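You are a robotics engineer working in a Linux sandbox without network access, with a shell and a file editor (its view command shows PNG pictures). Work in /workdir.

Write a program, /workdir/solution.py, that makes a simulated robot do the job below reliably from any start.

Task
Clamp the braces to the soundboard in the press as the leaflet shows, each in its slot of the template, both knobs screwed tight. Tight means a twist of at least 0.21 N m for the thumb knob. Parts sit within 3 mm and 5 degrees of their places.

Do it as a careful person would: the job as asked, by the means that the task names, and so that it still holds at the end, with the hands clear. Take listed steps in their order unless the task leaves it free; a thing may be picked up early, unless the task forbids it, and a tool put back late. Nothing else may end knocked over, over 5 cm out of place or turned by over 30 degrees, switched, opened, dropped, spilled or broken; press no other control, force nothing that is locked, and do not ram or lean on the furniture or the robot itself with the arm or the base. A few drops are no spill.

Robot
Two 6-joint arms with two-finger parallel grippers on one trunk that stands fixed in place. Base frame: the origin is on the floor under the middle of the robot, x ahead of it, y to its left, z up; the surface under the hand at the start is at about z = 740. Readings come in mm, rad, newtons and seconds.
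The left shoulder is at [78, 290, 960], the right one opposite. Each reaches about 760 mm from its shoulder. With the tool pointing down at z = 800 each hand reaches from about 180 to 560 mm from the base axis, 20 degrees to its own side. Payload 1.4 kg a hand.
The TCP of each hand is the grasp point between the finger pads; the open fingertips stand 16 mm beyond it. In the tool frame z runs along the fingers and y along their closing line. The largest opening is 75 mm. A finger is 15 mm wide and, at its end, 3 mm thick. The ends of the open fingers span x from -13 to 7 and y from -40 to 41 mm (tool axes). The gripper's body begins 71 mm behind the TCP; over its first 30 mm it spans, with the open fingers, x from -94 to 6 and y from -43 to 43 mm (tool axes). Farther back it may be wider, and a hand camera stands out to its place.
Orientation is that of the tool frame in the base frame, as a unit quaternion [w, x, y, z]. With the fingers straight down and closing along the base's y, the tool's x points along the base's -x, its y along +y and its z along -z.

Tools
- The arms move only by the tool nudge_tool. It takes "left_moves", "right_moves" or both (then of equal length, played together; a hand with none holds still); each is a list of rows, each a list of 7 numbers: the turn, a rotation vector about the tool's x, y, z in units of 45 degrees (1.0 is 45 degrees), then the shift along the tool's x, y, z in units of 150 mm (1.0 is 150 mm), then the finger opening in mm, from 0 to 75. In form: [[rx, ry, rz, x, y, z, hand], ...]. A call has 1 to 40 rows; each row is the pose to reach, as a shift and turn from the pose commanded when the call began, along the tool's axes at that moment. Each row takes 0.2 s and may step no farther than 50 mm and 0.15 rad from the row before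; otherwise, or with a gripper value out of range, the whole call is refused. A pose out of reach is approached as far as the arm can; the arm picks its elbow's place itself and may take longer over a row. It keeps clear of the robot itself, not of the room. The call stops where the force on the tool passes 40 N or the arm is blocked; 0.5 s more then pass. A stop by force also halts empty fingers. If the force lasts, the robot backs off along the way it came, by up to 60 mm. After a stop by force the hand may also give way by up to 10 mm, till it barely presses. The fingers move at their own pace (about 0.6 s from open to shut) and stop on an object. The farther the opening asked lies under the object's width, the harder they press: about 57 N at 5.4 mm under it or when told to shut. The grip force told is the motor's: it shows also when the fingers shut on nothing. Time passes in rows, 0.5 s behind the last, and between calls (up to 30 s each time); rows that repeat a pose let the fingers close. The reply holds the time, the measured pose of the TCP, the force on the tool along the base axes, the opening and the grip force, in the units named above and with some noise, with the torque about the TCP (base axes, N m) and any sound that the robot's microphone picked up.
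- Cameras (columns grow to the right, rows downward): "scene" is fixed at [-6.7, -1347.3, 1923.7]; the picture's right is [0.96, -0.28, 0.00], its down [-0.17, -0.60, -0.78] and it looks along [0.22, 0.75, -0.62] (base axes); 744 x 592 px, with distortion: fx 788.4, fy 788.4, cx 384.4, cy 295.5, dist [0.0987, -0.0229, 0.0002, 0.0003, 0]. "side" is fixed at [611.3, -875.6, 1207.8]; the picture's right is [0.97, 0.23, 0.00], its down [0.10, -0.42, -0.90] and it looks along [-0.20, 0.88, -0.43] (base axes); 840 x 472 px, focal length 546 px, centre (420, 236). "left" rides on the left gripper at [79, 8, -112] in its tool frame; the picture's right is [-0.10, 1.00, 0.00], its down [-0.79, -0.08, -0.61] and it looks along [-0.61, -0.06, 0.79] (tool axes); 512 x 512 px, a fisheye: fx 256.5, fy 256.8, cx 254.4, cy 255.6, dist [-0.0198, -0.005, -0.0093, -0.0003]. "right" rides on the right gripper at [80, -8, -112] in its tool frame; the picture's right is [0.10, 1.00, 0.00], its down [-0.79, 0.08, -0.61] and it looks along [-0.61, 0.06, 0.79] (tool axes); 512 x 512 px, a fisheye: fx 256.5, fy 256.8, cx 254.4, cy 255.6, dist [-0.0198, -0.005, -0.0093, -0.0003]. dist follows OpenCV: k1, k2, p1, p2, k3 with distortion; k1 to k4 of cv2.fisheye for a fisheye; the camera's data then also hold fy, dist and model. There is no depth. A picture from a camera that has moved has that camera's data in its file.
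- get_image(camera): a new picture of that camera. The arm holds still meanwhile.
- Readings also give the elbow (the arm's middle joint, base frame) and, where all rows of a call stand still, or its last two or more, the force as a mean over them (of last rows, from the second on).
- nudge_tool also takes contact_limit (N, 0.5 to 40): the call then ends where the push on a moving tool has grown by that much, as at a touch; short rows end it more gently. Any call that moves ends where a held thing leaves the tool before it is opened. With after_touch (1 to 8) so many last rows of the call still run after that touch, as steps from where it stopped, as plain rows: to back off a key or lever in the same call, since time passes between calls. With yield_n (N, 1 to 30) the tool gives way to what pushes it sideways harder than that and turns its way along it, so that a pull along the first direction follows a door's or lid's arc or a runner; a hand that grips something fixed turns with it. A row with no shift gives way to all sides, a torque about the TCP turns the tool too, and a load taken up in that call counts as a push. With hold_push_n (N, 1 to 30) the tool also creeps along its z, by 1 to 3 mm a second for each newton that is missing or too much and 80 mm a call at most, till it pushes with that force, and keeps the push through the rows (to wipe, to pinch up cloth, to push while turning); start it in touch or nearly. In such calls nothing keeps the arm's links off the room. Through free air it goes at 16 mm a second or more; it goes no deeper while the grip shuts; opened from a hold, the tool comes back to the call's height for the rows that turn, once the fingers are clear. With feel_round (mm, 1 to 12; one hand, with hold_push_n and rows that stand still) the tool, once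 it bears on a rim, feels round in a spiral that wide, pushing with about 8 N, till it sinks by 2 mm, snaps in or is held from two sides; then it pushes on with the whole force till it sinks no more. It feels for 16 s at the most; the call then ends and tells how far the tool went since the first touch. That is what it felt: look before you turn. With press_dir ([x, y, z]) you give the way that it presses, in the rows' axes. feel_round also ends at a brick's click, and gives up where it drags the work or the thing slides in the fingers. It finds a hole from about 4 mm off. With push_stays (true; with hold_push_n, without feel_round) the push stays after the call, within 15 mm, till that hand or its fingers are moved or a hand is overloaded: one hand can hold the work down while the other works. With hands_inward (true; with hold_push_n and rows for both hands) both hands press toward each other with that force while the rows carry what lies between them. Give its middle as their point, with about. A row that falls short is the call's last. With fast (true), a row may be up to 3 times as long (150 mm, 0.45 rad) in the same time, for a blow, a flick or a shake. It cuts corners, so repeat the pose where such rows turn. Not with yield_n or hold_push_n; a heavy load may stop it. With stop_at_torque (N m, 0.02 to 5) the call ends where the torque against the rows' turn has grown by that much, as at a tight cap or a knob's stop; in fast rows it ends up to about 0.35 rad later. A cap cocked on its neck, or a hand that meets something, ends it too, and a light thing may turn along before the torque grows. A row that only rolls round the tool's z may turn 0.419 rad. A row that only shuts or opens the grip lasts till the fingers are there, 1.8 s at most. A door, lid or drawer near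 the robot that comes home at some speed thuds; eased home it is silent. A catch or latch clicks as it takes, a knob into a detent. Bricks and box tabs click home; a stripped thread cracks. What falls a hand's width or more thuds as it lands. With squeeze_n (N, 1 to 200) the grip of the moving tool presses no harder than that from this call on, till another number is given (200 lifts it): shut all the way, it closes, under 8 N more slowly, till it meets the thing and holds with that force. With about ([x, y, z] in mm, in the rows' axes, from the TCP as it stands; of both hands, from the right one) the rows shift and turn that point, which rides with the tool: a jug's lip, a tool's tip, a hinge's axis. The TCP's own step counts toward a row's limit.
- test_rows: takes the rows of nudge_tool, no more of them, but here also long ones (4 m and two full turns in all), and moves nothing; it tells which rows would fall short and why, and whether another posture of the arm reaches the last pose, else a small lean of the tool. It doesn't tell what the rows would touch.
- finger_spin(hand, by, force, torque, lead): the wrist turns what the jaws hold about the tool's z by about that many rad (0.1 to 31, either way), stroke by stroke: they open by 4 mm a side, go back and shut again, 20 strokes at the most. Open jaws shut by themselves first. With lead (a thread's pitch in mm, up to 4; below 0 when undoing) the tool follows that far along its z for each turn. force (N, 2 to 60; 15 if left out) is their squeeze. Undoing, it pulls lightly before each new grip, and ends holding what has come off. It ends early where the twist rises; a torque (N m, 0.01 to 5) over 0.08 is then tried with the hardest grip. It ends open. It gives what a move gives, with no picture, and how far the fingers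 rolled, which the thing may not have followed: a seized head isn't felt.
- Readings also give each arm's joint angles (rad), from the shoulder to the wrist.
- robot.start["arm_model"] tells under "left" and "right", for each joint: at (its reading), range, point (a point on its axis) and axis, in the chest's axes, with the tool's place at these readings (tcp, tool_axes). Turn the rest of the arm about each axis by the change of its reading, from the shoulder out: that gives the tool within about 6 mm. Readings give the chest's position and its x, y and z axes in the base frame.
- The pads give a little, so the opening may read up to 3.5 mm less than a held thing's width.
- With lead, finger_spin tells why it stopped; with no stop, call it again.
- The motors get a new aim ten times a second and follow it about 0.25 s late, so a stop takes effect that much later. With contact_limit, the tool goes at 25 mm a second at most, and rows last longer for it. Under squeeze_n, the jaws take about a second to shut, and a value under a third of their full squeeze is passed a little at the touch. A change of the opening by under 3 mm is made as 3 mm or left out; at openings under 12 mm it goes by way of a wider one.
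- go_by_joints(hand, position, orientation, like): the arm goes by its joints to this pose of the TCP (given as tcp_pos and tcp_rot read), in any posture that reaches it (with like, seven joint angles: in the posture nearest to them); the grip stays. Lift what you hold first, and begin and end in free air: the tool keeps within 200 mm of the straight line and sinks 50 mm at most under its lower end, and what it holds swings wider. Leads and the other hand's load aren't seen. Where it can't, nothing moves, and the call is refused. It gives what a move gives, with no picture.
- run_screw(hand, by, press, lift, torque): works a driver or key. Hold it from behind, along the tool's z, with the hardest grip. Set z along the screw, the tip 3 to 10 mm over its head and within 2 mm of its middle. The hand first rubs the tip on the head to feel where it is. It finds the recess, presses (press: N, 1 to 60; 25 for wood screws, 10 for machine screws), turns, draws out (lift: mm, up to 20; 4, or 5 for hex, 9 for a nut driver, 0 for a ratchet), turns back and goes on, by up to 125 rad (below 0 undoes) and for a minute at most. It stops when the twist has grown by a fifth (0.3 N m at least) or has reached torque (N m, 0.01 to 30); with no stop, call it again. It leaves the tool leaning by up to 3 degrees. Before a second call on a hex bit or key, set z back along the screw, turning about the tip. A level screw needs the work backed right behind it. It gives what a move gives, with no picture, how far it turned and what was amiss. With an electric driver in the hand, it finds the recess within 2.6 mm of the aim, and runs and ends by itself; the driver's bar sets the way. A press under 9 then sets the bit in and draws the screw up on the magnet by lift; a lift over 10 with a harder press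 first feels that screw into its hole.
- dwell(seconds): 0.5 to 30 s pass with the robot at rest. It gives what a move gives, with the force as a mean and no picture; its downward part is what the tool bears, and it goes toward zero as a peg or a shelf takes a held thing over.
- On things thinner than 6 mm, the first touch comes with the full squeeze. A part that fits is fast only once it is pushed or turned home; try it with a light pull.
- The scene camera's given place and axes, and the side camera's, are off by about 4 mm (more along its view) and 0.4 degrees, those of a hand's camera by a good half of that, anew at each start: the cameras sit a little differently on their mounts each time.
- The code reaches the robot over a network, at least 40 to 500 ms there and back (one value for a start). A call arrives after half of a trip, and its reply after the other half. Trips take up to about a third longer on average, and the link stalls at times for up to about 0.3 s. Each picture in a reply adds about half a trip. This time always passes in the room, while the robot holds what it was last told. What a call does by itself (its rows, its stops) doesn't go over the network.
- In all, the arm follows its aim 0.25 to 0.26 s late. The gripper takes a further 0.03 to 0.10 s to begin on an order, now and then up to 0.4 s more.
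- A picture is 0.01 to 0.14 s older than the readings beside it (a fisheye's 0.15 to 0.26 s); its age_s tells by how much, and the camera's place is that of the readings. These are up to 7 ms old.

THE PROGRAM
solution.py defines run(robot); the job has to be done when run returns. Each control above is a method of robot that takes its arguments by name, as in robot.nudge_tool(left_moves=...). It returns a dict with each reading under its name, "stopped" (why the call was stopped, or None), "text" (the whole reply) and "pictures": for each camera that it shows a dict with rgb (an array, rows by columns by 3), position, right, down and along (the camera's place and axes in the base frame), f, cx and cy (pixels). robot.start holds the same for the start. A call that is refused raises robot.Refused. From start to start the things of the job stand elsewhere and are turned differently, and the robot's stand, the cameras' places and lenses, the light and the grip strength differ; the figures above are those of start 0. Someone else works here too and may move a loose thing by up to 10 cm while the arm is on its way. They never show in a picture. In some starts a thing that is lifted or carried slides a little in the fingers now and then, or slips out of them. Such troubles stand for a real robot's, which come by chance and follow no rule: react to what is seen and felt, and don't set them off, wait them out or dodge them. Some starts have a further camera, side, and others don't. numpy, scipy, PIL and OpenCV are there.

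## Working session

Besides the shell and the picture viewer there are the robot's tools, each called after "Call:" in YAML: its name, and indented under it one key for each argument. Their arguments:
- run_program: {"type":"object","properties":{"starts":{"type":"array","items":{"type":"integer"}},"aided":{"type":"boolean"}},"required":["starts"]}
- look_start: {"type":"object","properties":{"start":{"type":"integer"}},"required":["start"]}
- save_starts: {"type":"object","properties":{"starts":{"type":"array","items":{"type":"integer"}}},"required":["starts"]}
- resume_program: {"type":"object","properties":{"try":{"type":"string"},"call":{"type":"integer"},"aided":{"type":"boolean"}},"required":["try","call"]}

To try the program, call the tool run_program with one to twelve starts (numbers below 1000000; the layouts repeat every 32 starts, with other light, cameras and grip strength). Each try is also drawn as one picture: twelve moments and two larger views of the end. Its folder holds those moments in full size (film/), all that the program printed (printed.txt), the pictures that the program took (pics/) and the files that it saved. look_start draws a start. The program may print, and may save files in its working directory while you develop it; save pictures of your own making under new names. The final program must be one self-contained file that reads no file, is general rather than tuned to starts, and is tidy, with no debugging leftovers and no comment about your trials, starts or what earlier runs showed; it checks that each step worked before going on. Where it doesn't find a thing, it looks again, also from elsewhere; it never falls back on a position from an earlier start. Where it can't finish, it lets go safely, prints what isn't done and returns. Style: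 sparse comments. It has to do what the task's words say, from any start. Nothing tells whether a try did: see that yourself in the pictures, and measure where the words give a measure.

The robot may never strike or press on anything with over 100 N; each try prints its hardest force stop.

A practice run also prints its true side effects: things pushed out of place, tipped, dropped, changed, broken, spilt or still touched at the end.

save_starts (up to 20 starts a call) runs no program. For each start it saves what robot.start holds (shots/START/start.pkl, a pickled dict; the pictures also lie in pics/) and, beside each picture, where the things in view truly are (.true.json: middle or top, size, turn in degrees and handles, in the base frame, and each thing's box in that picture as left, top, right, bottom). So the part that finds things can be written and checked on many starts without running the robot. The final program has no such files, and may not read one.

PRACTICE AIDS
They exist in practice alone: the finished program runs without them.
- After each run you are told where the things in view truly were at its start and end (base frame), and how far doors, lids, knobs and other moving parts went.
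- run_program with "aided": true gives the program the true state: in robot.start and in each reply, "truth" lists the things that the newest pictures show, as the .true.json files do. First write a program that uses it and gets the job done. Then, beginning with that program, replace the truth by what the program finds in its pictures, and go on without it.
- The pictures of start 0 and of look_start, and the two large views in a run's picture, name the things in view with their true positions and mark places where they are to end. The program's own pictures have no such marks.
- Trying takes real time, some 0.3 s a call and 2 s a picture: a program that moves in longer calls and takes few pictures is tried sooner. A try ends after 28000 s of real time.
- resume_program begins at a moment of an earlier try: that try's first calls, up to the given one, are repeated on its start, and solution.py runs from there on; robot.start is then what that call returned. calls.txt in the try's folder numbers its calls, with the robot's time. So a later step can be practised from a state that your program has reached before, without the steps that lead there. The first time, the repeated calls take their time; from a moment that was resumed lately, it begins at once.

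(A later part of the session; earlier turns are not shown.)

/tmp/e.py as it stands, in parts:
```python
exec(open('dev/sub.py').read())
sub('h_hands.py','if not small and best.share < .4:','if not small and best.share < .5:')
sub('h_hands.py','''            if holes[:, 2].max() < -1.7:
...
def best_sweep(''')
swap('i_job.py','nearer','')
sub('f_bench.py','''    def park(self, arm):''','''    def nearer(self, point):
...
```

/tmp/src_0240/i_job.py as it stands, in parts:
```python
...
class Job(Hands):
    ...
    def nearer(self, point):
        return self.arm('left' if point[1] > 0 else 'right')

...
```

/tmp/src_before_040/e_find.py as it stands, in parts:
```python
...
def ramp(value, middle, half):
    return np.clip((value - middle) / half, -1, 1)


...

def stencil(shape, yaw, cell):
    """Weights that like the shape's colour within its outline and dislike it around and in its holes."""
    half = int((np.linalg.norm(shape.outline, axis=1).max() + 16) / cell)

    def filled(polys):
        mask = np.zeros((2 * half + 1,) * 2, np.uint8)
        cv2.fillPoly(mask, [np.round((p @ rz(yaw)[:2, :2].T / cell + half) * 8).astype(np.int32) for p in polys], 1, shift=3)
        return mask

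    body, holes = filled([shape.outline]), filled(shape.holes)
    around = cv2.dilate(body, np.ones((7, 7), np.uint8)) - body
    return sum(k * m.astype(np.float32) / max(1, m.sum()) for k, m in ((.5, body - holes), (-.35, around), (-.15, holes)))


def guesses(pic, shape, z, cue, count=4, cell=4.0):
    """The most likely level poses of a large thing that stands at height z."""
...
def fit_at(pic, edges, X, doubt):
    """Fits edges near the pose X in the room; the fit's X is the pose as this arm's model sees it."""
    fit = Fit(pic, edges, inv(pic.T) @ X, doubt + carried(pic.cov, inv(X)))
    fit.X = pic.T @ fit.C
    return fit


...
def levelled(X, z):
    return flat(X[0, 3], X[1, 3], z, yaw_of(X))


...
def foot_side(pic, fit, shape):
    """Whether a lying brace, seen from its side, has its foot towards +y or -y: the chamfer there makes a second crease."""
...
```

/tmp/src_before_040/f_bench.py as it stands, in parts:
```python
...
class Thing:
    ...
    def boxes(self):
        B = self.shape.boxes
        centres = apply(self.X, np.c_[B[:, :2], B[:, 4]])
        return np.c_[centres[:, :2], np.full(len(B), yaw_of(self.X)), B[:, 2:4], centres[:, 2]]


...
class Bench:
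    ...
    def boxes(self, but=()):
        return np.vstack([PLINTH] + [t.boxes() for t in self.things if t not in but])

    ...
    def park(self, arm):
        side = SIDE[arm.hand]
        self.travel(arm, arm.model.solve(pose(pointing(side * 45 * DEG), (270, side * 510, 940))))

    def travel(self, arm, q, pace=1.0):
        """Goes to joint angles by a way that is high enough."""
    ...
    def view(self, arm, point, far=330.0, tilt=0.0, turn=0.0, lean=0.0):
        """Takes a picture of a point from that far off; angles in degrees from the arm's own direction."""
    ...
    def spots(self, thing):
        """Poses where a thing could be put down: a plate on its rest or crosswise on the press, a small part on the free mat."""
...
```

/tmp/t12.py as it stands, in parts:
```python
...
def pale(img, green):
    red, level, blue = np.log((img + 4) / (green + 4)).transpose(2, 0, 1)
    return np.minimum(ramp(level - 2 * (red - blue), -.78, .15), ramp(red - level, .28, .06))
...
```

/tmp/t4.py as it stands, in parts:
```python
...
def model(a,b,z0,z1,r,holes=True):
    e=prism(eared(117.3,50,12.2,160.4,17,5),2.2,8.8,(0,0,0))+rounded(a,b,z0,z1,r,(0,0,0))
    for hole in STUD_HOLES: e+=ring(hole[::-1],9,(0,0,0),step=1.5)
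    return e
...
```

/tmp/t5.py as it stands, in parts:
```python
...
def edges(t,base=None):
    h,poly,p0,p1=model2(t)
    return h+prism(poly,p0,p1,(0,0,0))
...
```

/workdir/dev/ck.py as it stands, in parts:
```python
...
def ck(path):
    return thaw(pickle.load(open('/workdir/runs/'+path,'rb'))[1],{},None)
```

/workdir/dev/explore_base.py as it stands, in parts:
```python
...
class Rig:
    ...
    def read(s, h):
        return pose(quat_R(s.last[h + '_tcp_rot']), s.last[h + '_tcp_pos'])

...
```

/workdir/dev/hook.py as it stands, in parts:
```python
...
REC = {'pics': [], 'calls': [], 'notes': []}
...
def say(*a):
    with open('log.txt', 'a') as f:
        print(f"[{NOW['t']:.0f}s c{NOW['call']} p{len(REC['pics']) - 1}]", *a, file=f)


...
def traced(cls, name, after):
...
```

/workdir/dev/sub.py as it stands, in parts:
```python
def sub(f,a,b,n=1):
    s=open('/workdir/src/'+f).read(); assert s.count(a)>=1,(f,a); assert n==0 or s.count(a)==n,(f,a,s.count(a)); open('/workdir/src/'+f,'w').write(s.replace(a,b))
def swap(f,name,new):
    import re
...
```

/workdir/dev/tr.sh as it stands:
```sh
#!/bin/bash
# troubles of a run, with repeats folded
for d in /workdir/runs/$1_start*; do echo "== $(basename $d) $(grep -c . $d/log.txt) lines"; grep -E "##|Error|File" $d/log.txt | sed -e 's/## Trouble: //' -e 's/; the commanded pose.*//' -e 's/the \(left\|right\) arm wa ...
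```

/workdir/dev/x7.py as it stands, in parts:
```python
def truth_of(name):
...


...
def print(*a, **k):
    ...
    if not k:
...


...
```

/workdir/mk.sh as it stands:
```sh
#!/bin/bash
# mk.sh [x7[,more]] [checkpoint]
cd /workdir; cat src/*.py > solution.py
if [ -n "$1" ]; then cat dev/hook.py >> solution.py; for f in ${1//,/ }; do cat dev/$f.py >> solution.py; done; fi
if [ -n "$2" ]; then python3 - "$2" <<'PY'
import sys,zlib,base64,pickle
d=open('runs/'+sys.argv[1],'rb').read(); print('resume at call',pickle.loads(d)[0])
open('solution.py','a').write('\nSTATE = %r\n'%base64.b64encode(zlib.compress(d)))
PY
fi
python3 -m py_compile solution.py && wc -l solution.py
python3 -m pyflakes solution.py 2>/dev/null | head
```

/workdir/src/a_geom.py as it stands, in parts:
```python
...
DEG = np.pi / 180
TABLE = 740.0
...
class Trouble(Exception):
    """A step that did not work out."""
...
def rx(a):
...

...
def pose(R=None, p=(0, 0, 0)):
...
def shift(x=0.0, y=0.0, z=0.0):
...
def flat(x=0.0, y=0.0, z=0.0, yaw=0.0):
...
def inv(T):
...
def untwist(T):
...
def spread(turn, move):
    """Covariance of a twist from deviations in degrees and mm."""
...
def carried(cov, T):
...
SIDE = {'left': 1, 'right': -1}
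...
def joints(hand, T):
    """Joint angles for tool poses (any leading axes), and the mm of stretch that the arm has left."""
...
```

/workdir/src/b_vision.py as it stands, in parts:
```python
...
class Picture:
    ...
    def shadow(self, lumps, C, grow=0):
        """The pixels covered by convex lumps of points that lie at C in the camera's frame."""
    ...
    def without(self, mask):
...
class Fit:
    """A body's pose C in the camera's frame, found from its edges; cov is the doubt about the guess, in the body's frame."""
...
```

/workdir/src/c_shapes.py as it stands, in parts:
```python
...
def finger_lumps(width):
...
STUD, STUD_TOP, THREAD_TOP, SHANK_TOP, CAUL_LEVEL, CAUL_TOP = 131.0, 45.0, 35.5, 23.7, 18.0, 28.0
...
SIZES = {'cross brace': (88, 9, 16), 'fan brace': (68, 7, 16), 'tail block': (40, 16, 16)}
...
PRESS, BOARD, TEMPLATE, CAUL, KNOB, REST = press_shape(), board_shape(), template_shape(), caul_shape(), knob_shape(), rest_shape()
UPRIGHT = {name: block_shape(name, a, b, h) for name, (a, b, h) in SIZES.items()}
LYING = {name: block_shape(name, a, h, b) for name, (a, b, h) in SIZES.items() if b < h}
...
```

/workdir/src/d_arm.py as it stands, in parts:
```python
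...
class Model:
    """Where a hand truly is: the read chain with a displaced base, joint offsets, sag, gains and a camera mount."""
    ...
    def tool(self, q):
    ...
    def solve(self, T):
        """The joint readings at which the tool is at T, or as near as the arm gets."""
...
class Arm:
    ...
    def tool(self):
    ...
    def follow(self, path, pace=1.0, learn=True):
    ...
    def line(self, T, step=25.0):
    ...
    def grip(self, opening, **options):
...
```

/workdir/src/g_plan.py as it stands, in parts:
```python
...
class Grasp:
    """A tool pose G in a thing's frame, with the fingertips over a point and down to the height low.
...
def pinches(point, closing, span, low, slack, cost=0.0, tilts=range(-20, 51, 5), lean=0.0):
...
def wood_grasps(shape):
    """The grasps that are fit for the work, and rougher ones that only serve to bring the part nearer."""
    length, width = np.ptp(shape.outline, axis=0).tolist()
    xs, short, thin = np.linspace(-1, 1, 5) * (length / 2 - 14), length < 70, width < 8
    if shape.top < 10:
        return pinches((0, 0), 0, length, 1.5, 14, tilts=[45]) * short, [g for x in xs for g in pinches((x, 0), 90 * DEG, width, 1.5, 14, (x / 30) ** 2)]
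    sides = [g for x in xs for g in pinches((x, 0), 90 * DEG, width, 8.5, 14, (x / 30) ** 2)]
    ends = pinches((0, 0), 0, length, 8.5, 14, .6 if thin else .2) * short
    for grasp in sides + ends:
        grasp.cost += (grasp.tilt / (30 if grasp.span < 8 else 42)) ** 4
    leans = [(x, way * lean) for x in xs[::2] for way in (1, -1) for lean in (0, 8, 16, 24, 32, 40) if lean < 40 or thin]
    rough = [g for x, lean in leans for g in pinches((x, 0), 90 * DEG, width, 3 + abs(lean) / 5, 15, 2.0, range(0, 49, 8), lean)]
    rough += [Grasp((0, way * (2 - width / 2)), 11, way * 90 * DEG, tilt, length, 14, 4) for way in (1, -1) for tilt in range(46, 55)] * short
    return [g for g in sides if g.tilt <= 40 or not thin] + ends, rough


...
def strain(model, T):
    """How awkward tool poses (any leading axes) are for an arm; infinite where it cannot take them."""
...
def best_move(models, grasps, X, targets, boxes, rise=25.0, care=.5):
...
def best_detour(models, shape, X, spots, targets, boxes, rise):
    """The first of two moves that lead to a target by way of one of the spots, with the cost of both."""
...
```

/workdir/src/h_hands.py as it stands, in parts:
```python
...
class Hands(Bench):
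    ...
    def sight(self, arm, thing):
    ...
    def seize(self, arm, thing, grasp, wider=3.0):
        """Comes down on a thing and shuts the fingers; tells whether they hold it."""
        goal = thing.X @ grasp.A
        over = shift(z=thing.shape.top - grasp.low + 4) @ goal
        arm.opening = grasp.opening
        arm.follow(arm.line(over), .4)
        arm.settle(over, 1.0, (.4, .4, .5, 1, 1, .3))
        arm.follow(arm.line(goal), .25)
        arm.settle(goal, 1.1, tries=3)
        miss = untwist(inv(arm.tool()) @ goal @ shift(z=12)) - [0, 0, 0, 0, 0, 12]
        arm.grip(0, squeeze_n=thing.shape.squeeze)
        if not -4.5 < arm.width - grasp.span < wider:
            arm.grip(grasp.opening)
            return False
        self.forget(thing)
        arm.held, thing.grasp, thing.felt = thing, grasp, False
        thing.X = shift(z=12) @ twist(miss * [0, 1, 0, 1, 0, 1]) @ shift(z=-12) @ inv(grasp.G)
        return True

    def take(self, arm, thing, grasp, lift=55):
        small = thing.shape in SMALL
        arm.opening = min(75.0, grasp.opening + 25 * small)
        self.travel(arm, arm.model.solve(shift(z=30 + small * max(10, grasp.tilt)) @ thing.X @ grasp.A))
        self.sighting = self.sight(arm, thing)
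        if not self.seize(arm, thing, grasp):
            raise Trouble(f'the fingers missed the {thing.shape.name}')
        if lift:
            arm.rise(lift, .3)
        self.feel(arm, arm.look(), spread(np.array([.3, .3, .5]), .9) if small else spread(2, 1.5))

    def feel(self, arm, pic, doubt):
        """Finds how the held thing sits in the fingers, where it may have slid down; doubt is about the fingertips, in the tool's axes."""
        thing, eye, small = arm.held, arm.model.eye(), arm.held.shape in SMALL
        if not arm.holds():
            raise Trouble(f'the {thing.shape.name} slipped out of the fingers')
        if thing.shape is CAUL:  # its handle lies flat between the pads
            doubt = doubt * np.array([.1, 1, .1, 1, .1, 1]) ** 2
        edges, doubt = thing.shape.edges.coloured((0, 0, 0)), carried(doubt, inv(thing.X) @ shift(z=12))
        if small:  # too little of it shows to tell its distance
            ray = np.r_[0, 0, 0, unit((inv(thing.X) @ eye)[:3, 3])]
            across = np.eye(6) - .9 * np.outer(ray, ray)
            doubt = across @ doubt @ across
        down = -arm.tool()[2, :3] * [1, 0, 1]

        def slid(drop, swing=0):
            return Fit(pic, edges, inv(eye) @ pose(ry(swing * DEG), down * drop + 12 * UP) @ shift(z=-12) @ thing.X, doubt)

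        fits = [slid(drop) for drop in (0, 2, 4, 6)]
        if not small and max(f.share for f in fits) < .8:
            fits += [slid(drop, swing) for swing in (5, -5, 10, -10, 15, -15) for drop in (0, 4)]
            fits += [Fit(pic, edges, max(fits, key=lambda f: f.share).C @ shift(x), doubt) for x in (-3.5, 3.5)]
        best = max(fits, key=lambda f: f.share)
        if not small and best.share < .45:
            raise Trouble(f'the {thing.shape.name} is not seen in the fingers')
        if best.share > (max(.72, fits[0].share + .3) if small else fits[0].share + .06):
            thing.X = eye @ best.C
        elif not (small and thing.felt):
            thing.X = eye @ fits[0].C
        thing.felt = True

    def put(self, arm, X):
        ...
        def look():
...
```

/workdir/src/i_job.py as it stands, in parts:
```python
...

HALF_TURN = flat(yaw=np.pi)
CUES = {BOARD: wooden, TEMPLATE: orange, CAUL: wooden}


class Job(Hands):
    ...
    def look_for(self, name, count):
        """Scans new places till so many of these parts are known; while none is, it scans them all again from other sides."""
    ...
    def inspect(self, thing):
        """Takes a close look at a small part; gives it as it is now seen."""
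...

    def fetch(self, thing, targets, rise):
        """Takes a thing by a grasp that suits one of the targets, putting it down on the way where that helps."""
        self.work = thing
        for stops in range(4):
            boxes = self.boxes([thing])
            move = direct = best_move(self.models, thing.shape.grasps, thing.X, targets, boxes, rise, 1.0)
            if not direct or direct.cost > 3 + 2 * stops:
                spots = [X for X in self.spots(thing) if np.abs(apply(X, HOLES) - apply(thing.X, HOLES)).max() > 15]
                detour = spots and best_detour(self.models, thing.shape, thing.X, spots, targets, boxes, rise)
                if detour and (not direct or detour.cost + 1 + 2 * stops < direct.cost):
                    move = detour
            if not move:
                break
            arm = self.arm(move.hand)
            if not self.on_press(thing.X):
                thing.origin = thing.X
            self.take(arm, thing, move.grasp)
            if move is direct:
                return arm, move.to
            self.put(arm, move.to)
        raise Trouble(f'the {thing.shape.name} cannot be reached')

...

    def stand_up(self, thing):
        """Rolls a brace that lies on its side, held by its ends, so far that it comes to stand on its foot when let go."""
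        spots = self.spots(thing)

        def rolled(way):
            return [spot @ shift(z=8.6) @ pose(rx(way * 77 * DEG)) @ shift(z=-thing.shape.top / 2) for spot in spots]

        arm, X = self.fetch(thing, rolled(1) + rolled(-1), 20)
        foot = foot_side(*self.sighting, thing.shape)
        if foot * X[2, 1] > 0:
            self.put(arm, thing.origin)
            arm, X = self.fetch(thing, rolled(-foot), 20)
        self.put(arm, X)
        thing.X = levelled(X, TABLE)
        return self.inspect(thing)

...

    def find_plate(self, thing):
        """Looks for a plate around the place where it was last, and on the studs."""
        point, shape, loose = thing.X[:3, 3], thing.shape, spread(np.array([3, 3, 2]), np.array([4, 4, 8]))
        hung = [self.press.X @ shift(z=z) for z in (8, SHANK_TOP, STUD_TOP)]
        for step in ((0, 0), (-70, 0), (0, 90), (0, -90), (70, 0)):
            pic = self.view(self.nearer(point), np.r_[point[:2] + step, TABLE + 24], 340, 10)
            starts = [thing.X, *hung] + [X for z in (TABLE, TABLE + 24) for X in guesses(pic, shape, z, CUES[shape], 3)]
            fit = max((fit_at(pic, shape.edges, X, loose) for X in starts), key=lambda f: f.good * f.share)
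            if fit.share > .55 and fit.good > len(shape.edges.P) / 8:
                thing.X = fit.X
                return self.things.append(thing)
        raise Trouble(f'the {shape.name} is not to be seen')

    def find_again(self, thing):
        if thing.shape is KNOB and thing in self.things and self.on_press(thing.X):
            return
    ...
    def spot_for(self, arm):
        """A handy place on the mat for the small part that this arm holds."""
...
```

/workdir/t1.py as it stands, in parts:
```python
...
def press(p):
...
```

View /workdir/start0/pics/000_scene.png

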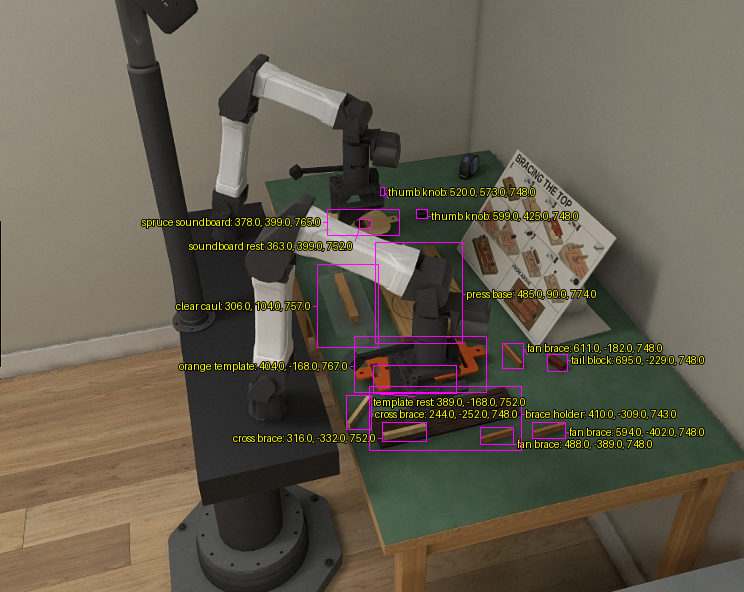

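```bash
cd /workdir && cat dev/load.py dev/ck.py; ls runs/040_start113 runs/040_start128; dev/tr.sh 040; head -c 2500 runs/040_start113/log.txt
```

```text
exec(open('/workdir/dev/e.py').read().replace('__file__','"/workdir/dev/e.py"'))
def load(run):
    R=pickle.load(open(f'/workdir/runs/{run}/rec.pkl','rb'))
    files=[f for f in sorted(glob.glob(f'/workdir/runs/{run}/pics/*.png'),key=lambda f:int(os.path.basename(f).split('_')[0])) if not os.path.basename(f).startswith('000') and ('left' in f or 'right' in f)]
    def get(i):
        m=R['pics'][i]
        f=files[i-len(R['pics'])]
        pic=Picture(dict(rgb=cv2.imread(f)[...,::-1],f=m['f'][0],fy=m['f'][1],cx=m['c'][0],cy=m['c'][1],dist=m['k']),m.get('gains',1.0))
        pic.T,pic.cov,pic.q,pic.hand,pic.meta=m['T'],m['cov'],m['q'],m['hand'],m
        return pic.without(pic.shadow(finger_lumps(m['width'])+BODY,inv(m['mount']),2))
    return R,get
def truth(start):
    out={}
    for f in glob.glob(f'/workdir/shots/{start%32}/pics/*.true.json'):
        d=json.load(open(f))
        for t in (d['things'] if isinstance(d,dict) and 'things' in d else d):
            out[json.dumps({k:v for k,v in t.items() if 'box' not in k},sort_keys=True)]=t
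    return list(out.values())
def crop(pic,items,uv,half=40,k=3,gain=1.5,label='',mask=False):
    im=draw(pic,items,k,gain,mask); im=np.pad(im,((half*k,half*k),(half*k,half*k),(0,0)))
    x,y=(np.clip(511-np.round(uv),0,511)*k).astype(int); im=im[y:y+2*half*k,x:x+2*half*k].copy()
    cv2.putText(im,label,(2,12),0,.42,(255,255,0),1)
    return im
def shapes_by_len():
    return {len(s.edges.P):s for s in [PRESS,BOARD,TEMPLATE,CAUL,KNOB,*LYING.values(),*UPRIGHT.values()]}
def shown(get,i,k=2,only=None,gain=1.4):
    pic=get(i); S=shapes_by_len()
    return draw(pic,[(S[f['E']].edges.coloured((0,0,0)),f['C']) for f in pic.meta['fits'] if f['E'] in S and (only is None or S[f['E']] in only)],k,gain,label=str(i))
def calls(R,a,b,X=None):
    for c in R['calls']:
        if a<=c[7]<=b:
            T=c[8] if X is None else inv(X)@c[8]
            print(c[7],f'{c[1]:.1f}',apply(T,[2,0,14]).round(1),f'w{c[4]:.1f}','F',np.array(c[5]),'M',np.array(c[6]),'lag',((c[3]-c[2])/DEG).round(1))
def held_view(run,ids,half=60,k=4,both=False):
    R,get=load(run); S=shapes_by_len(); out=[]
    for i in ids:
        pic=get(i); F=pic.meta['fits']
        items=[(S[f['E']].edges.coloured((0,0,0)),f['C']) for f in F if f["E"] in S]
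        out.append(crop(pic,items if both else items[:1],pic.lens(F[0]['C'][None,:3,3])[0],half,k,1.4,f'{run[4:]} {i}'))
    return out
def over_view(run,ids,half=70,k=3):
    R,get=load(run); S=shapes_by_len(); out=[]
    for i in ids:
        pic=get(i); F=pic.meta['fits']; H=[f for f in F if f['E'] in S and S[f['E']] in SMALL]
        items=[(S[H[0]['E']].edges.coloured((0,0,0)),H[0]['C'])] if H else []
        items+=[(TEMPLATE.edges,f['C']) for f in F if f['E'] not in S and f['E']>200]
        out.append(crop(pic,items,pic.lens((H or F)[0]['C'][None,:3,3])[0],half,k,1.4,f'{run[4:]} {i}'))
    return out
exec(open('/workdir/dev/plan.py').read().split("if __name__")[0])
_h=open('/workdir/dev/hook.py').read()
class Counted: pass
exec(_h[_h.index('def thaw'):_h.index('def checkpoint')])
def ck(path):
    return thaw(pickle.load(open('/workdir/runs/'+path,'rb'))[1],{},None)
runs/040_start113:
calls.txt
ck_1.pkl
ck_2.pkl
film
film.png
log.txt
pics
printed.txt
rec.pkl
solution.py

runs/040_start128:
calls.txt
ck_1.pkl
ck_2.pkl
ck_3.pkl
ck_4.pkl
film
film.png
log.txt
pics
printed.txt
rec.pkl
solution.py
== 040_start101 184 lines
  [270s c122 p39] the cross brace is not where it was
  [1789s c773 p140] ## left: [] real 1612
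== 040_start109 223 lines
  [556s c286 p79] the fan brace does not go in
  [920s c500 p127] stopped in row 10 (right hand): the held thing left the tool
  [1887s c950 p168] ## left: [] real 1739
== 040_start113 19 lines
  [115s c64 p19] the soundboard is not seen in the fingers
  [160s c88 p22] stopped in row 13 (left hand): the held thing left the tool
  [184s c102 p27] the soundboard is not to be seen (+7)
  [289s c189 p62] ## left: ['the soundboard'] real 274
== 040_start128 143 lines
  [261s c157 p52] stopped in row 6 (left hand): the held thing left the tool
  [287s c175 p59] the cross brace is not where it was
  [418s c251 p70] the cross brace cannot be reached
  [435s c262 p74] the cross brace is not where it was
  [548s c331 p85] the cross brace cannot be reached (+5)
  [1140s c670 p140] ## left: ['cross brace 1'] real 900
== 040_start131 193 lines
  [248s c129 p39] the fingers missed the template
  [1498s c804 p147] ## left: [] real 1436
== 040_start132 213 lines
  [727s c368 p96] the tail block cannot be reached
  [1825s c888 p159] ## left: [] real 1642
== 040_start134 191 lines
  [1391s c762 p149] ## left: [] real 1355
== 040_start135 179 lines
  [714s c415 p121] the knob is not where it was
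  [1441s c749 p139] ## left: [] real 1410
== 040_start138 208 lines
  [716s c409 p108] the tail block does not go in
  [1589s c849 p156] stopped in row 5 (left hand): the held thing left the tool
  [1623s c867 p159] ## left: [] real 1526
== 040_start139 210 lines
  [631s c336 p87] the fan brace is not where it was
  [1874s c964 p151] ## left: [] real 1789
== 040_start140 197 lines
  [681s c431 p116] the knob is not where it was (+2)
  [1447s c810 p154] ## left: [] real 1406
== 040_start142 184 lines
  [777s c406 p117] the knob is not where it was
  [1594s c766 p142] ## left: [] real 1438
[47s c29 p11] done finding the press real 39
[64s c37 p14] done finding the plates real 52
[85s c47 p16] took @520,253 lean 0 soundboard left tilt 15 [ 36.11 -36.92  -3.27] span 30.6 width 31.8 calls 9
[97s c54 p16] put [  0.     0.     0.22 437.15 301.73 764.  ]
[110s c62 p18] took @521,344 lean 0 soundboard left tilt 35 [91.96 16.73 -1.99] span 52.0 width 51.4 calls 8
[115s c64 p19] ## Trouble: the soundboard is not seen in the fingers
[136s c75 p19] put [  0.     0.     0.22 437.15 301.73 764.  ]
[139s c77 p20] again soundboard [  0.01  -0.     0.25 432.89 296.19 764.4 ] [([427, 303, 765], -164, 0)]
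[155s c87 p22] took @517,341 lean 0 soundboard left tilt 35 [91.96 16.73 -1.99] span 52.0 width 51.1 calls 10
[160s c88 p22] ## Trouble: the left arm was stopped: stopped in row 13 (left hand): the held thing left the tool; the commanded pose is now the measured one
[184s c102 p27] ## Trouble: the soundboard is not to be seen
[198s c114 p32] ## Trouble: the soundboard is not to be seen
[211s c126 p37] ## Trouble: the soundboard is not to be seen
[225s c138 p42] ## Trouble: the soundboard is not to be seen
[239s c150 p47] ## Trouble: the soundboard is not to be seen
[253s c162 p52] ## Trouble: the soundboard is not to be seen
[268s c174 p57] ## Trouble: the soundboard is not to be seen
[282s c186 p62] ## Trouble: the soundboard is not to be seen
[289s c189 p62] ## left: ['the soundboard'] real 274
```

```bash
cd /workdir && cat > /tmp/e1.py <<'EOF'
exec(open('dev/sub.py').read())
sub('e_find.py','''def stencil(''','''def pale(img, green):
    red, level, blue = np.log((img + 4) / (green + 4)).transpose(2, 0, 1)
    return np.minimum(ramp(level - 2 * (red - blue), -.78, .15), ramp(red - level, .28, .06))


def stencil(''')
swap('i_job.py','find_plate','''
    def find_plate(self, thing):
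        """Looks for a plate around the place where it was last, and on the studs."""
        point, shape, loose = thing.X[:3, 3], thing.shape, spread(np.array([8, 8, 5]), np.array([10, 10, 15]))
        known = [thing.X] + [self.press.X @ shift(z=z) for z in (8, SHANK_TOP, STUD_TOP)]
        known += [levelled(thing.X, z) @ shift(0, y) for z in (TABLE + 5, TABLE + 30, TABLE + 55) for y in (-25, 0, 25)]
        for step in ((0, 0), (-70, 0), (0, 90), (0, -90), (70, 0)):
            pic = self.view(self.nearer(point), np.r_[point[:2] + step, TABLE + 24], 340, 10)
            starts = known + [X for z in (0, 25, 50) for X in guesses(pic, shape, TABLE + z, pale if shape is BOARD else CUES[shape], 3)]
            fit = max((fit_at(pic, shape.edges, X, loose) for X in starts), key=lambda f: f.good * f.share)
            if fit.share > .55 and fit.good > len(shape.edges.P) / 8:
                thing.X = fit.X
                return self.things.append(thing)
        raise Trouble(f'the {shape.name} is not to be seen')
''')
sub('h_hands.py','''        best = max(fits, key=lambda f: f.share)
        if not small and best.share < .45:''','''        if not small and max(f.share for f in fits) < .6:
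            wide = carried(spread(5, 3), inv(thing.X) @ shift(z=12))
            fits += [Fit(pic, edges, Fit(pic, thing.shape.edges, f.C, wide).C, doubt) for f in fits[:16:2]]
        best = max(fits, key=lambda f: f.share)
        if not small and best.share < .45:''')
sub('h_hands.py','over = shift(z=thing.shape.top - grasp.low + 4) @ goal','over = thing.X @ shift(z=thing.shape.top - grasp.low + 4) @ grasp.A')
sub('h_hands.py','shift(z=30 + small * max(10, grasp.tilt)) @ thing.X @ grasp.A','thing.X @ shift(z=30 + small * max(10, grasp.tilt)) @ grasp.A')
EOF
python3 /tmp/e1.py; cat dev/plan.py | head -60; cat dev/e.py
```

```text
exec(open('/workdir/dev/lay.py').read())
import sys
def bench(s):
    L=layout(s); b=object.__new__(Job); b.models=[Model('left'),Model('right')]
    b.press=Thing(PRESS,L['press']); b.stack=[]; b.mat=np.zeros((len(MAP_Y),len(MAP_X)),bool)
    b.plates={BOARD:Thing(BOARD,L['board']),TEMPLATE:Thing(TEMPLATE,L['template']),CAUL:Thing(CAUL,L['caul'])}
    b.rests={k:Thing(REST,levelled(b.plates[k].X,TABLE)) for k in (BOARD,TEMPLATE)}
    b.things=[b.press,*b.plates.values(),*b.rests.values()]
    return b,L
def tell(m):
    if not m: return 'NONE'
    g=m.grasp; p=apply(g.G,[2,0,14])
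    return f'{m.cost:.1f}{m.hand[0].upper()}({p[0]:.0f},{p[1]:.0f})t{g.tilt}'
def plan(b,thing,targets,rise):
    out=[]
    for stops in range(4):
        boxes=b.boxes([thing])
        move=direct=best_move(b.models,thing.shape.grasps,thing.X,targets,boxes,rise,1.0)
        if not direct or direct.cost>3+2*stops:
            spots=b.spots(thing)
            detour=spots and best_detour(b.models,thing.shape,thing.X,spots,targets,boxes,rise)
            if detour and (not direct or detour.cost+1+2*stops<direct.cost): move=detour
        out.append(tell(move))
        if not move: break
        thing.X=move.to
        if move is direct: break
    return '>'.join(out)
if __name__=='__main__':
  for s in [int(a) for a in sys.argv[1:]] or range(32):
    b,L=bench(s); row=[]
    for shape,z in ((BOARD,0),(TEMPLATE,2),(CAUL,18)):
        T=[b.press.X@shift(z=z)]+[b.press.X@shift(z=z)@HALF_TURN]*(shape is CAUL)
        row.append(plan(b,b.plates[shape],T,STUD_TOP+8-z)); b.plates[shape].X=T[0]
    print(s,int(b.press.X[0,3]),' | '.join(row))
import os,pickle,glob,json,time,copy
_root=os.path.dirname(os.path.dirname(os.path.abspath(__file__)))
for _f in sorted(glob.glob(_root+'/src/*.py')): exec(compile(open(_f).read(),_f,'exec'))
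exec(open(_root+'/dev/plot.py').read())
np.set_printoptions(precision=2,suppress=True,linewidth=170)
def grid(ims,cols,out,size=None):
    ims=[np.clip(i,0,255).astype(np.uint8) for i in ims]
    if size: ims=[cv2.resize(i,size,interpolation=cv2.INTER_AREA if size[0]<i.shape[1] else cv2.INTER_CUBIC) for i in ims]
    h,w=max(i.shape[0] for i in ims),max(i.shape[1] for i in ims); rows=(len(ims)+cols-1)//cols
    W=np.zeros((rows*h,cols*w,3),np.uint8)
    for k,i in enumerate(ims): W[(k//cols)*h:(k//cols)*h+i.shape[0],(k%cols)*w:(k%cols)*w+i.shape[1]]=i
    cv2.imwrite(out,W[...,::-1])
def draw(pic,items,k=2,gain=1.4,mask=False,label=''):
    im=pic.img*gain
    if mask: im=im*(.6+.4*pic.free[...,None])+(1-pic.free[...,None])*[0,0,50]
    im=cv2.resize(np.clip(im,0,255).astype(np.uint8),None,fx=k,fy=k,interpolation=cv2.INTER_CUBIC)
    for E,C in items:
        idx,uv,n,J=locate(pic,E,C)
        if not len(idx): continue
        off,st=find_edges(pic,uv,n,E.w[idx],E.kind[idx]==2,2)
        for p,o,f in zip(uv,off,st>3):
            cv2.circle(im,tuple(int(round(v*4)) for v in (p+.5)*k-.5),3,(0,255,0) if f and abs(o)<.8 else (255,0,255),-1,cv2.LINE_AA,2)
    im=im[::-1,::-1].copy()
    if label: cv2.putText(im,label,(5,18),0,.55,(255,255,0),2)
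    return im
```

View /workdir/runs/040_start113/film.png

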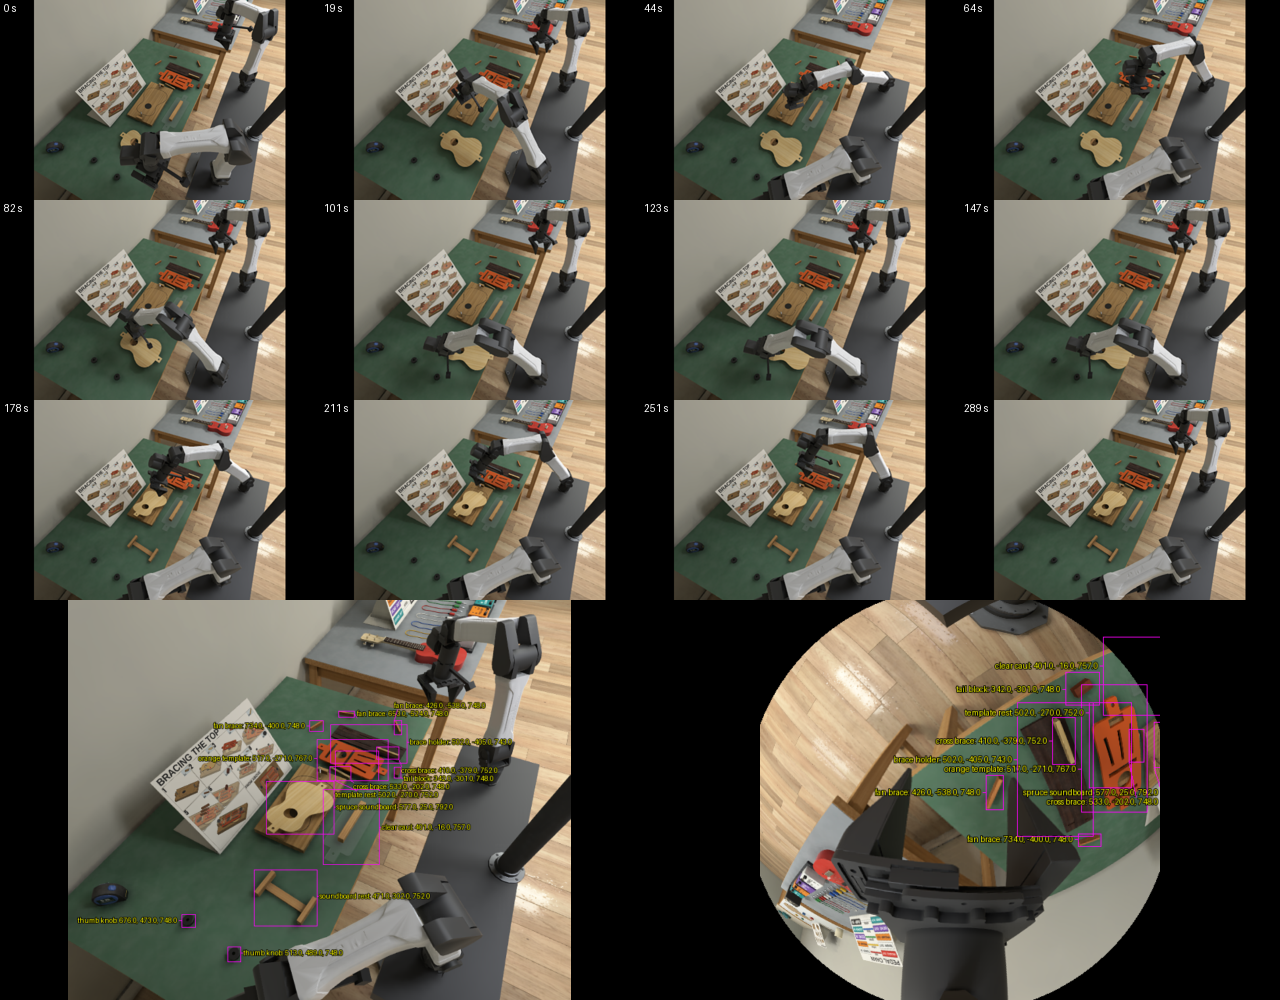

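```bash
cd /workdir && for d in runs/0[23]*_start* runs/040*; do [ -f $d/log.txt ] && awk -v d=$(basename $d) '/ took /{t=$0} /left the tool|slipped out/{sub(/.*lean [0-9]+ /,"",t); print d, substr($0,1,22), "|", substr(t,1,30)}' $d/log.txt; done; ls runs | wc -l; grep -l "done the template" runs/*/log.txt | wc -l;  grep -l "done tail" runs/*/log.txt | wc -l; grep -l "done rechecking" runs/*/log.txt | wc -l
```

```text
021_start0 [1584s c796 p21] ## Tr | [813s c456 p11] took knob left
021_start0 [1604s c805 p22] ## Tr | [813s c456 p11] took knob left
021_start0 [1624s c813 p23] ## Tr | [813s c456 p11] took knob left
021_start0 [1644s c821 p24] ## Tr | [813s c456 p11] took knob left
021_start0 [1665s c830 p25] ## Tr | [813s c456 p11] took knob left
021_start0 [1685s c838 p26] ## Tr | [813s c456 p11] took knob left
022_start3 [154s c82 p21] ## Trou | [118s c62 p18] took soundboard
024_start12 [86s c46 p15] ## Troub | 
031_start10 [911s c447 p115] ## Tr | knob left tilt 30 [ 0.    0.  
033_start37 [100s c60 p17] ## Trou | soundboard left tilt 25 [ 36.1
033_start40 [310s c165 p47] ## Tro | template left tilt 35 [46.   4
033_start40 [344s c181 p50] ## Tro | template left tilt 45 [46.   4
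033_start40 [382s c199 p53] ## Tro | template left tilt 45 [46.   4
033_start49 [223s c112 p28] ## Tro | soundboard left tilt 40 [89.35
033_start57 [90s c46 p15] ## Troub | 
034_start43 [149s c82 p25] ## Trou | soundboard left tilt 45 [89.35
034_start43 [341s c190 p39] ## Tro | template right tilt 20 [ 46.  
034_start43 [1220s c699 p104] ## T | template right tilt 20 [ 46.  
035_start75 [658s c352 p58] ## Tro | caul left tilt 50 [ 0.    0.72
037_start109 [123s c64 p18] ## Trou | soundboard left tilt 35 [91.96
037_start116 [604s c361 p89] ## Tro | fan brace right tilt 45 [0.   
037_start121 [177s c99 p27] ## Trou | soundboard left tilt 35 [ 89.3
040_start109 [920s c500 p127] ## Tr | tail block right tilt 30 [ 3. 
040_start113 [160s c88 p22] ## Trou | soundboard left tilt 35 [91.96
040_start128 [261s c157 p52] ## Tro | cross brace left tilt 10 [ 0. 
040_start138 [1589s c849 p156] ## T | knob left tilt 30 [ 0.    0.  
128
56
34
28
```

```bash
cd /workdir && cp -r src old/src_ctx12 && cat > /tmp/e2.py <<'EOF'
exec(open('dev/sub.py').read())
sub('g_plan.py','''        return pinches((0, 0), 0, length, 1.5, 14, tilts=[45]) * short, [g for x in xs for g in pinches((x, 0), 90 * DEG, width, 1.5, 14, (x / 30) ** 2)]
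''','''        offered = [Grasp((way * (length / 2 - 7), 0), 1.5, (1 - way) * 90 * DEG, tilt, width, 14) for way in (1, -1) for tilt in range(0, 21, 5)]
        return offered, [g for x in xs for g in pinches((x, 0), 90 * DEG, width, 1.5, 14, (x / 30) ** 2)] + pinches((0, 0), 0, length, 1.5, 14, .5) * short
''')
sub('i_job.py','''    def fetch(self, thing, targets, rise):
        """Takes a thing by a grasp that suits one of the targets, putting it down on the way where that helps."""
        self.work = thing
''','''    def fetch(self, thing, targets, rise, models=None):
        """Takes a thing by a grasp that suits one of the targets, putting it down on the way where that helps."""
        self.work, models = thing, models or self.models
''')
sub('i_job.py','move = direct = best_move(self.models, thing.shape.grasps','move = direct = best_move(models, thing.shape.grasps')
sub('i_job.py','best_detour(self.models, thing.shape','best_detour(models, thing.shape')
swap('i_job.py','stand_up','''
    def foot_of(self, thing):
        """Looks at a lying brace from the side, bringing it nearer if need be; tells to which side its foot is."""
        views = [Grasp((0, 0), 77, way * 90 * DEG, tilt, 0, 0, (45 - tilt) / 5) for way in (1, -1) for tilt in (45, 40, 35)]
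        for _ in range(3):
            move = best_move(self.models, views, thing.X, [thing.X], self.boxes(), 0)
            if move:
                arm = self.arm(move.hand)
                arm.opening = 75.0
                self.travel(arm, arm.model.solve(thing.X @ move.grasp.G))
                return foot_side(*self.sight(arm, thing), thing.shape)
            self.put(*self.fetch(thing, self.spots(thing), 20))
        raise Trouble(f'the foot of the {thing.shape.name} is not to be seen')

    def stand_up(self, thing):
        """Stands a lying brace on its foot: one hand offers it by an end, and the other takes it at right angles."""
        self.work = thing
        foot, giver = self.foot_of(thing), self.nearer(thing.X[:3, 3])
        taker, side = next(arm for arm in self.arms.values() if arm is not giver), SIDE[giver.hand]
        turn, (length, width, height) = flat(yaw=np.pi * (foot != side)), SIZES[thing.shape.name]
        X = self.fetch(thing, [MEETING @ pose(rx(-side * 45 * DEG)) @ turn], 20, [giver.model])[1]
        self.travel(giver, giver.model.solve(X @ inv(thing.X)))
        self.feel(giver, giver.look(), spread(.2, .4))
        upright = Thing(UPRIGHT[thing.shape.name], giver.tool() @ thing.X @ turn @ pose(rx(side * 90 * DEG), (0, side * height / 2, width / 2)))
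        try:
            self.take_over(taker, giver, upright, Grasp((length / 2 - 54, 0), 6, 0, 10, width, 22))
        finally:
            done, self.busy = (giver, taker.hand) if taker.held else (taker, giver.hand)
            done.held = None
            done.grip(45)
            done.follow(done.line(done.tool() @ shift(z=-60)), .3)
            self.park(done)
        self.work, upright.origin = upright, thing.origin
        self.feel(taker, taker.look(), spread(1, 1.2))
        self.put(taker, self.spot_for(taker))
        return self.inspect(upright)
''')
sub('h_hands.py','''    def feel(self''','''    def take_over(self, arm, giver, thing, grasp):
        """Takes hold of a brace that the other hand holds out."""
        arm.opening = 60.0
        self.travel(arm, arm.model.solve(thing.X @ shift(z=90) @ grasp.G))
        arm.follow(arm.line(thing.X @ shift(z=35) @ grasp.G), .4)
        pic = arm.look()
        fit = fit_at(pic.without(pic.shadow(finger_lumps(giver.width), inv(pic.T) @ giver.tool(), 2)), thing.shape.edges, thing.X, spread(1.5, 2.5))
        if fit.share > .6:
            thing.X = fit.X
        if not self.seize(arm, thing, grasp):
            raise Trouble(f'the fingers missed the {thing.shape.name}')

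    def feel(self''')
sub('h_hands.py','self.sighting = self.sight(arm, thing)','self.sight(arm, thing)')
sub('i_job.py','''HALF_TURN = flat(yaw=np.pi)
''','''HALF_TURN = flat(yaw=np.pi)
MEETING = shift(400, 0, TABLE + 120)  # where one hand passes a brace to the other
''')
EOF
python3 /tmp/e2.py; cat > /tmp/t.py <<'EOF'
exec(open('/workdir/dev/ck.py').read())
M=[Model('left'),Model('right')]
for x in (340,380,400,420,450):
  for z in (100,120,150):
    out=[]
    for t in (0,10,20):
        G=shift(x,0,TABLE+z)@pose(rx(45*DEG))@Grasp((37,0),1.5,0,t,16,14).G
        U=shift(x,0,TABLE+z)@pose(rx(45*DEG))@pose(rx(-90*DEG),(0,-8,4.5))
        g=Grasp((-10,0),6,0,t,9,22).G
        out.append((round(float(strain(M[1],G)),1),round(float(strain(M[0],U@g)),1),round(float(strain(M[0],U@shift(z=90)@g)),1)))
    print(x,z,out)
print(joints('right',G)[0]/DEG, joints('left',U@g)[0]/DEG)
EOF
python3 /tmp/t.py; grep -n "" runs/040_start128/log.txt | sed -n 50,75p | cut -c1-220; ls -d runs/*start{5,20,24,37,52,56,116} | tr '\n' ' '
```

```text
340 100 [(0.1, 0.1, 0.1), (0.0, 0.0, 0.0), (0.0, 0.0, 0.0)]
340 120 [(0.1, 0.1, 0.1), (0.1, 0.0, 0.0), (0.0, 0.0, 0.0)]
340 150 [(0.1, 0.1, 0.1), (0.1, 0.0, 0.0), (0.0, 0.0, 0.0)]
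380 100 [(0.1, 0.1, 0.1), (0.1, 0.0, 0.1), (0.0, 0.0, 0.0)]
380 120 [(0.1, 0.1, 0.1), (0.1, 0.0, 0.1), (0.0, 0.0, 0.0)]
380 150 [(0.1, 0.1, 0.1), (0.1, 0.1, 0.1), (0.1, 0.0, 0.0)]
400 100 [(0.1, 0.1, 0.1), (0.1, 0.1, 0.1), (0.1, 0.0, 0.0)]
400 120 [(0.2, 0.1, 0.1), (0.1, 0.1, 0.1), (0.1, 0.0, 0.0)]
400 150 [(0.2, 0.1, 0.1), (0.1, 0.1, 0.1), (0.1, 0.0, 0.0)]
420 100 [(0.2, 0.1, 0.1), (0.1, 0.1, 0.1), (0.1, 0.0, 0.0)]
420 120 [(0.2, 0.1, 0.1), (0.1, 0.1, 0.1), (0.1, 0.0, 0.0)]
420 150 [(0.3, 0.1, 0.2), (0.1, 0.1, 0.1), (0.1, 0.0, 0.1)]
450 100 [(0.4, 0.2, 0.2), (0.1, 0.1, 0.1), (0.1, 0.1, 0.1)]
450 120 [(0.5, 0.2, 0.2), (0.2, 0.1, 0.1), (0.1, 0.1, 0.1)]
450 150 [(0.6, 0.2, 0.3), (0.2, 0.1, 0.1), (0.1, 0.1, 0.1)]
[22.05 32.53 95.01 12.01 60.83 41.36] [ 25.33  24.36 107.83   6.05  62.98  44.16]
50:[301s c184 p62] scan [368. -15.] ['cros9@368,-18 0.83']
51:[324s c195 p64] took @368,-17 lean 0 cross brace left tilt 10 [0.   0.   4.34] span 16.0 width 14.9 calls 10
52:[337s c202 p64] put [  0.     0.     3.14 324.   296.   740.  ]
53:[351s c212 p66] took @328,296 lean 0 cross brace left tilt 0 [0.  0.  3.5] span 16.0 width 15.2 calls 10
54:[361s c218 p66] put [ -0.    -0.    -2.09 260.   296.   740.  ]
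55:[376s c229 p68] took @262,298 lean 0 cross brace left tilt 0 [0.  0.  3.5] span 16.0 width 15.2 calls 11
56:[392s c236 p68] put [  0.     0.     2.09 260.   328.   740.  ]
57:[404s c245 p70] took @262,325 lean 0 cross brace left tilt 0 [0.  0.  3.5] span 16.0 width 14.9 calls 9
58:[418s c251 p70] put [ -0.    -0.    -2.09 260.   296.   740.  ]
59:[418s c251 p70] ## Trouble: the cross brace cannot be reached
60:[426s c256 p71] press [484.22  93.2 ] 90.5 [0.95] [([486, 89, 770], -90, 0)]
61:[429s c258 p72] scan [260. 296.] ['cros9@258,296 0.87']
62:[429s c258 p72] again cross brace [ -0.    -0.    -2.09 260.   296.   740.  ] [([244, -252, 748], 46, 0), ([262, 293, 744], -120, 90)]
63:[431s c260 p73] scan [258. 296.] ['cros9@258,296 0.90']
64:[435s c262 p74] ## Trouble: the cross brace is not where it was
65:[443s c267 p75] press [484.39  93.37] 90.6 [0.94] [([486, 89, 770], -90, 0)]
66:[446s c269 p76] scan [258. 296.] ['cros9@246,267 0.86']
67:[446s c269 p76] again cross brace [ -0.    -0.     1.06 257.87 296.13 739.8 ] [([244, -252, 748], 46, 0), ([251, 265, 744], -120, 90)]
68:[448s c271 p77] scan [246. 267.] ['cros9@247,268 0.89']
69:[462s c280 p79] took @248,272 lean 0 cross brace left tilt -10 [0.   0.   4.34] span 16.0 width 14.9 calls 9
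70:[473s c287 p79] put [  0.    0.    1.4 260.  296.  740. ]
71:[486s c296 p81] took @262,297 lean 0 cross brace left tilt 0 [0.  0.  3.5] span 16.0 width 14.9 calls 9
72:[496s c302 p81] put [  0.     0.     1.05 260.   296.   740.  ]
73:[508s c310 p83] took @262,298 lean 0 cross brace left tilt 0 [0.  0.  3.5] span 16.0 width 15.2 calls 8
74:[522s c316 p83] put [  0.     0.    -1.05 260.   328.   740.  ]
75:[534s c325 p85] took @260,325 lean 0 cross brace left tilt 0 [0.  0.  3.5] span 16.0 width 14.9 calls 9
runs/007_start20 runs/007_start24 runs/007_start5 runs/008_start5 runs/009_start5 runs/010_start5 runs/011_start5 runs/024_start20 runs/024_start24 runs/024_start5 runs/025_start24 runs/026_start24 runs/027_start24 runs/028_start24 runs/029_start24 runs/030_start24 runs/031_start20 runs/031_start5 runs/033_start37 runs/033_start52 runs/033_start56 runs/037_start116 
```

```bash
cd /workdir && cat > dev/x13.py <<'EOF'


def steps_(self):
    def right_it():
        self.look_for('fan brace', 3)
        lying = [t for t in self.loose() if t.shape in LYING.values()]
        if lying:
            thing = self.inspect(lying[0])
            while thing.shape in LYING.values():
                thing = self.stand_up(thing)

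    def lay_cross():
        self.look_for('cross brace', 2)
        if not [t for t in self.loose() if t.shape in LYING.values()]:
            thing = self.inspect(max(self.loose('cross brace'), key=lambda t: -abs(t.X[0, 3] - 400)))
            way = np.random.default_rng(int(self.press.X[0, 3] * 100)).choice([-1, 1])
            arm, X = self.fetch(thing, [s @ pose(rx(way * 42 * DEG), (0, 0, 8)) for s in self.spots(thing)], 20)
            self.put(arm, X)
            thing.X = levelled(X, TABLE)
            say('laid', self.inspect(thing).shape.top, truth_of('cross'))
    yield 'press', self.find_press, ()
    yield 'survey', self.survey, ()
    yield 'right', right_it, ()
    yield 'lay', lay_cross, ()
    yield 'right', right_it, ()


Job.steps = steps_
traced(Hands, 'take_over', lambda self, r, n, arm, giver, thing, grasp: say('over', arm.hand, round(arm.width, 1), 'shares', [round(f['share'], 2) for f in REC['pics'][-1]['fits']], untwist(inv(REC['pics'][-1]['fits'][-1]['guess']) @ REC['pics'][-1]['fits'][-1]['C']) / [DEG, DEG, DEG, 1, 1, 1], 'F', arm.force))
EOF
./mk.sh x7,x13
```

```text
2241 solution.py
```

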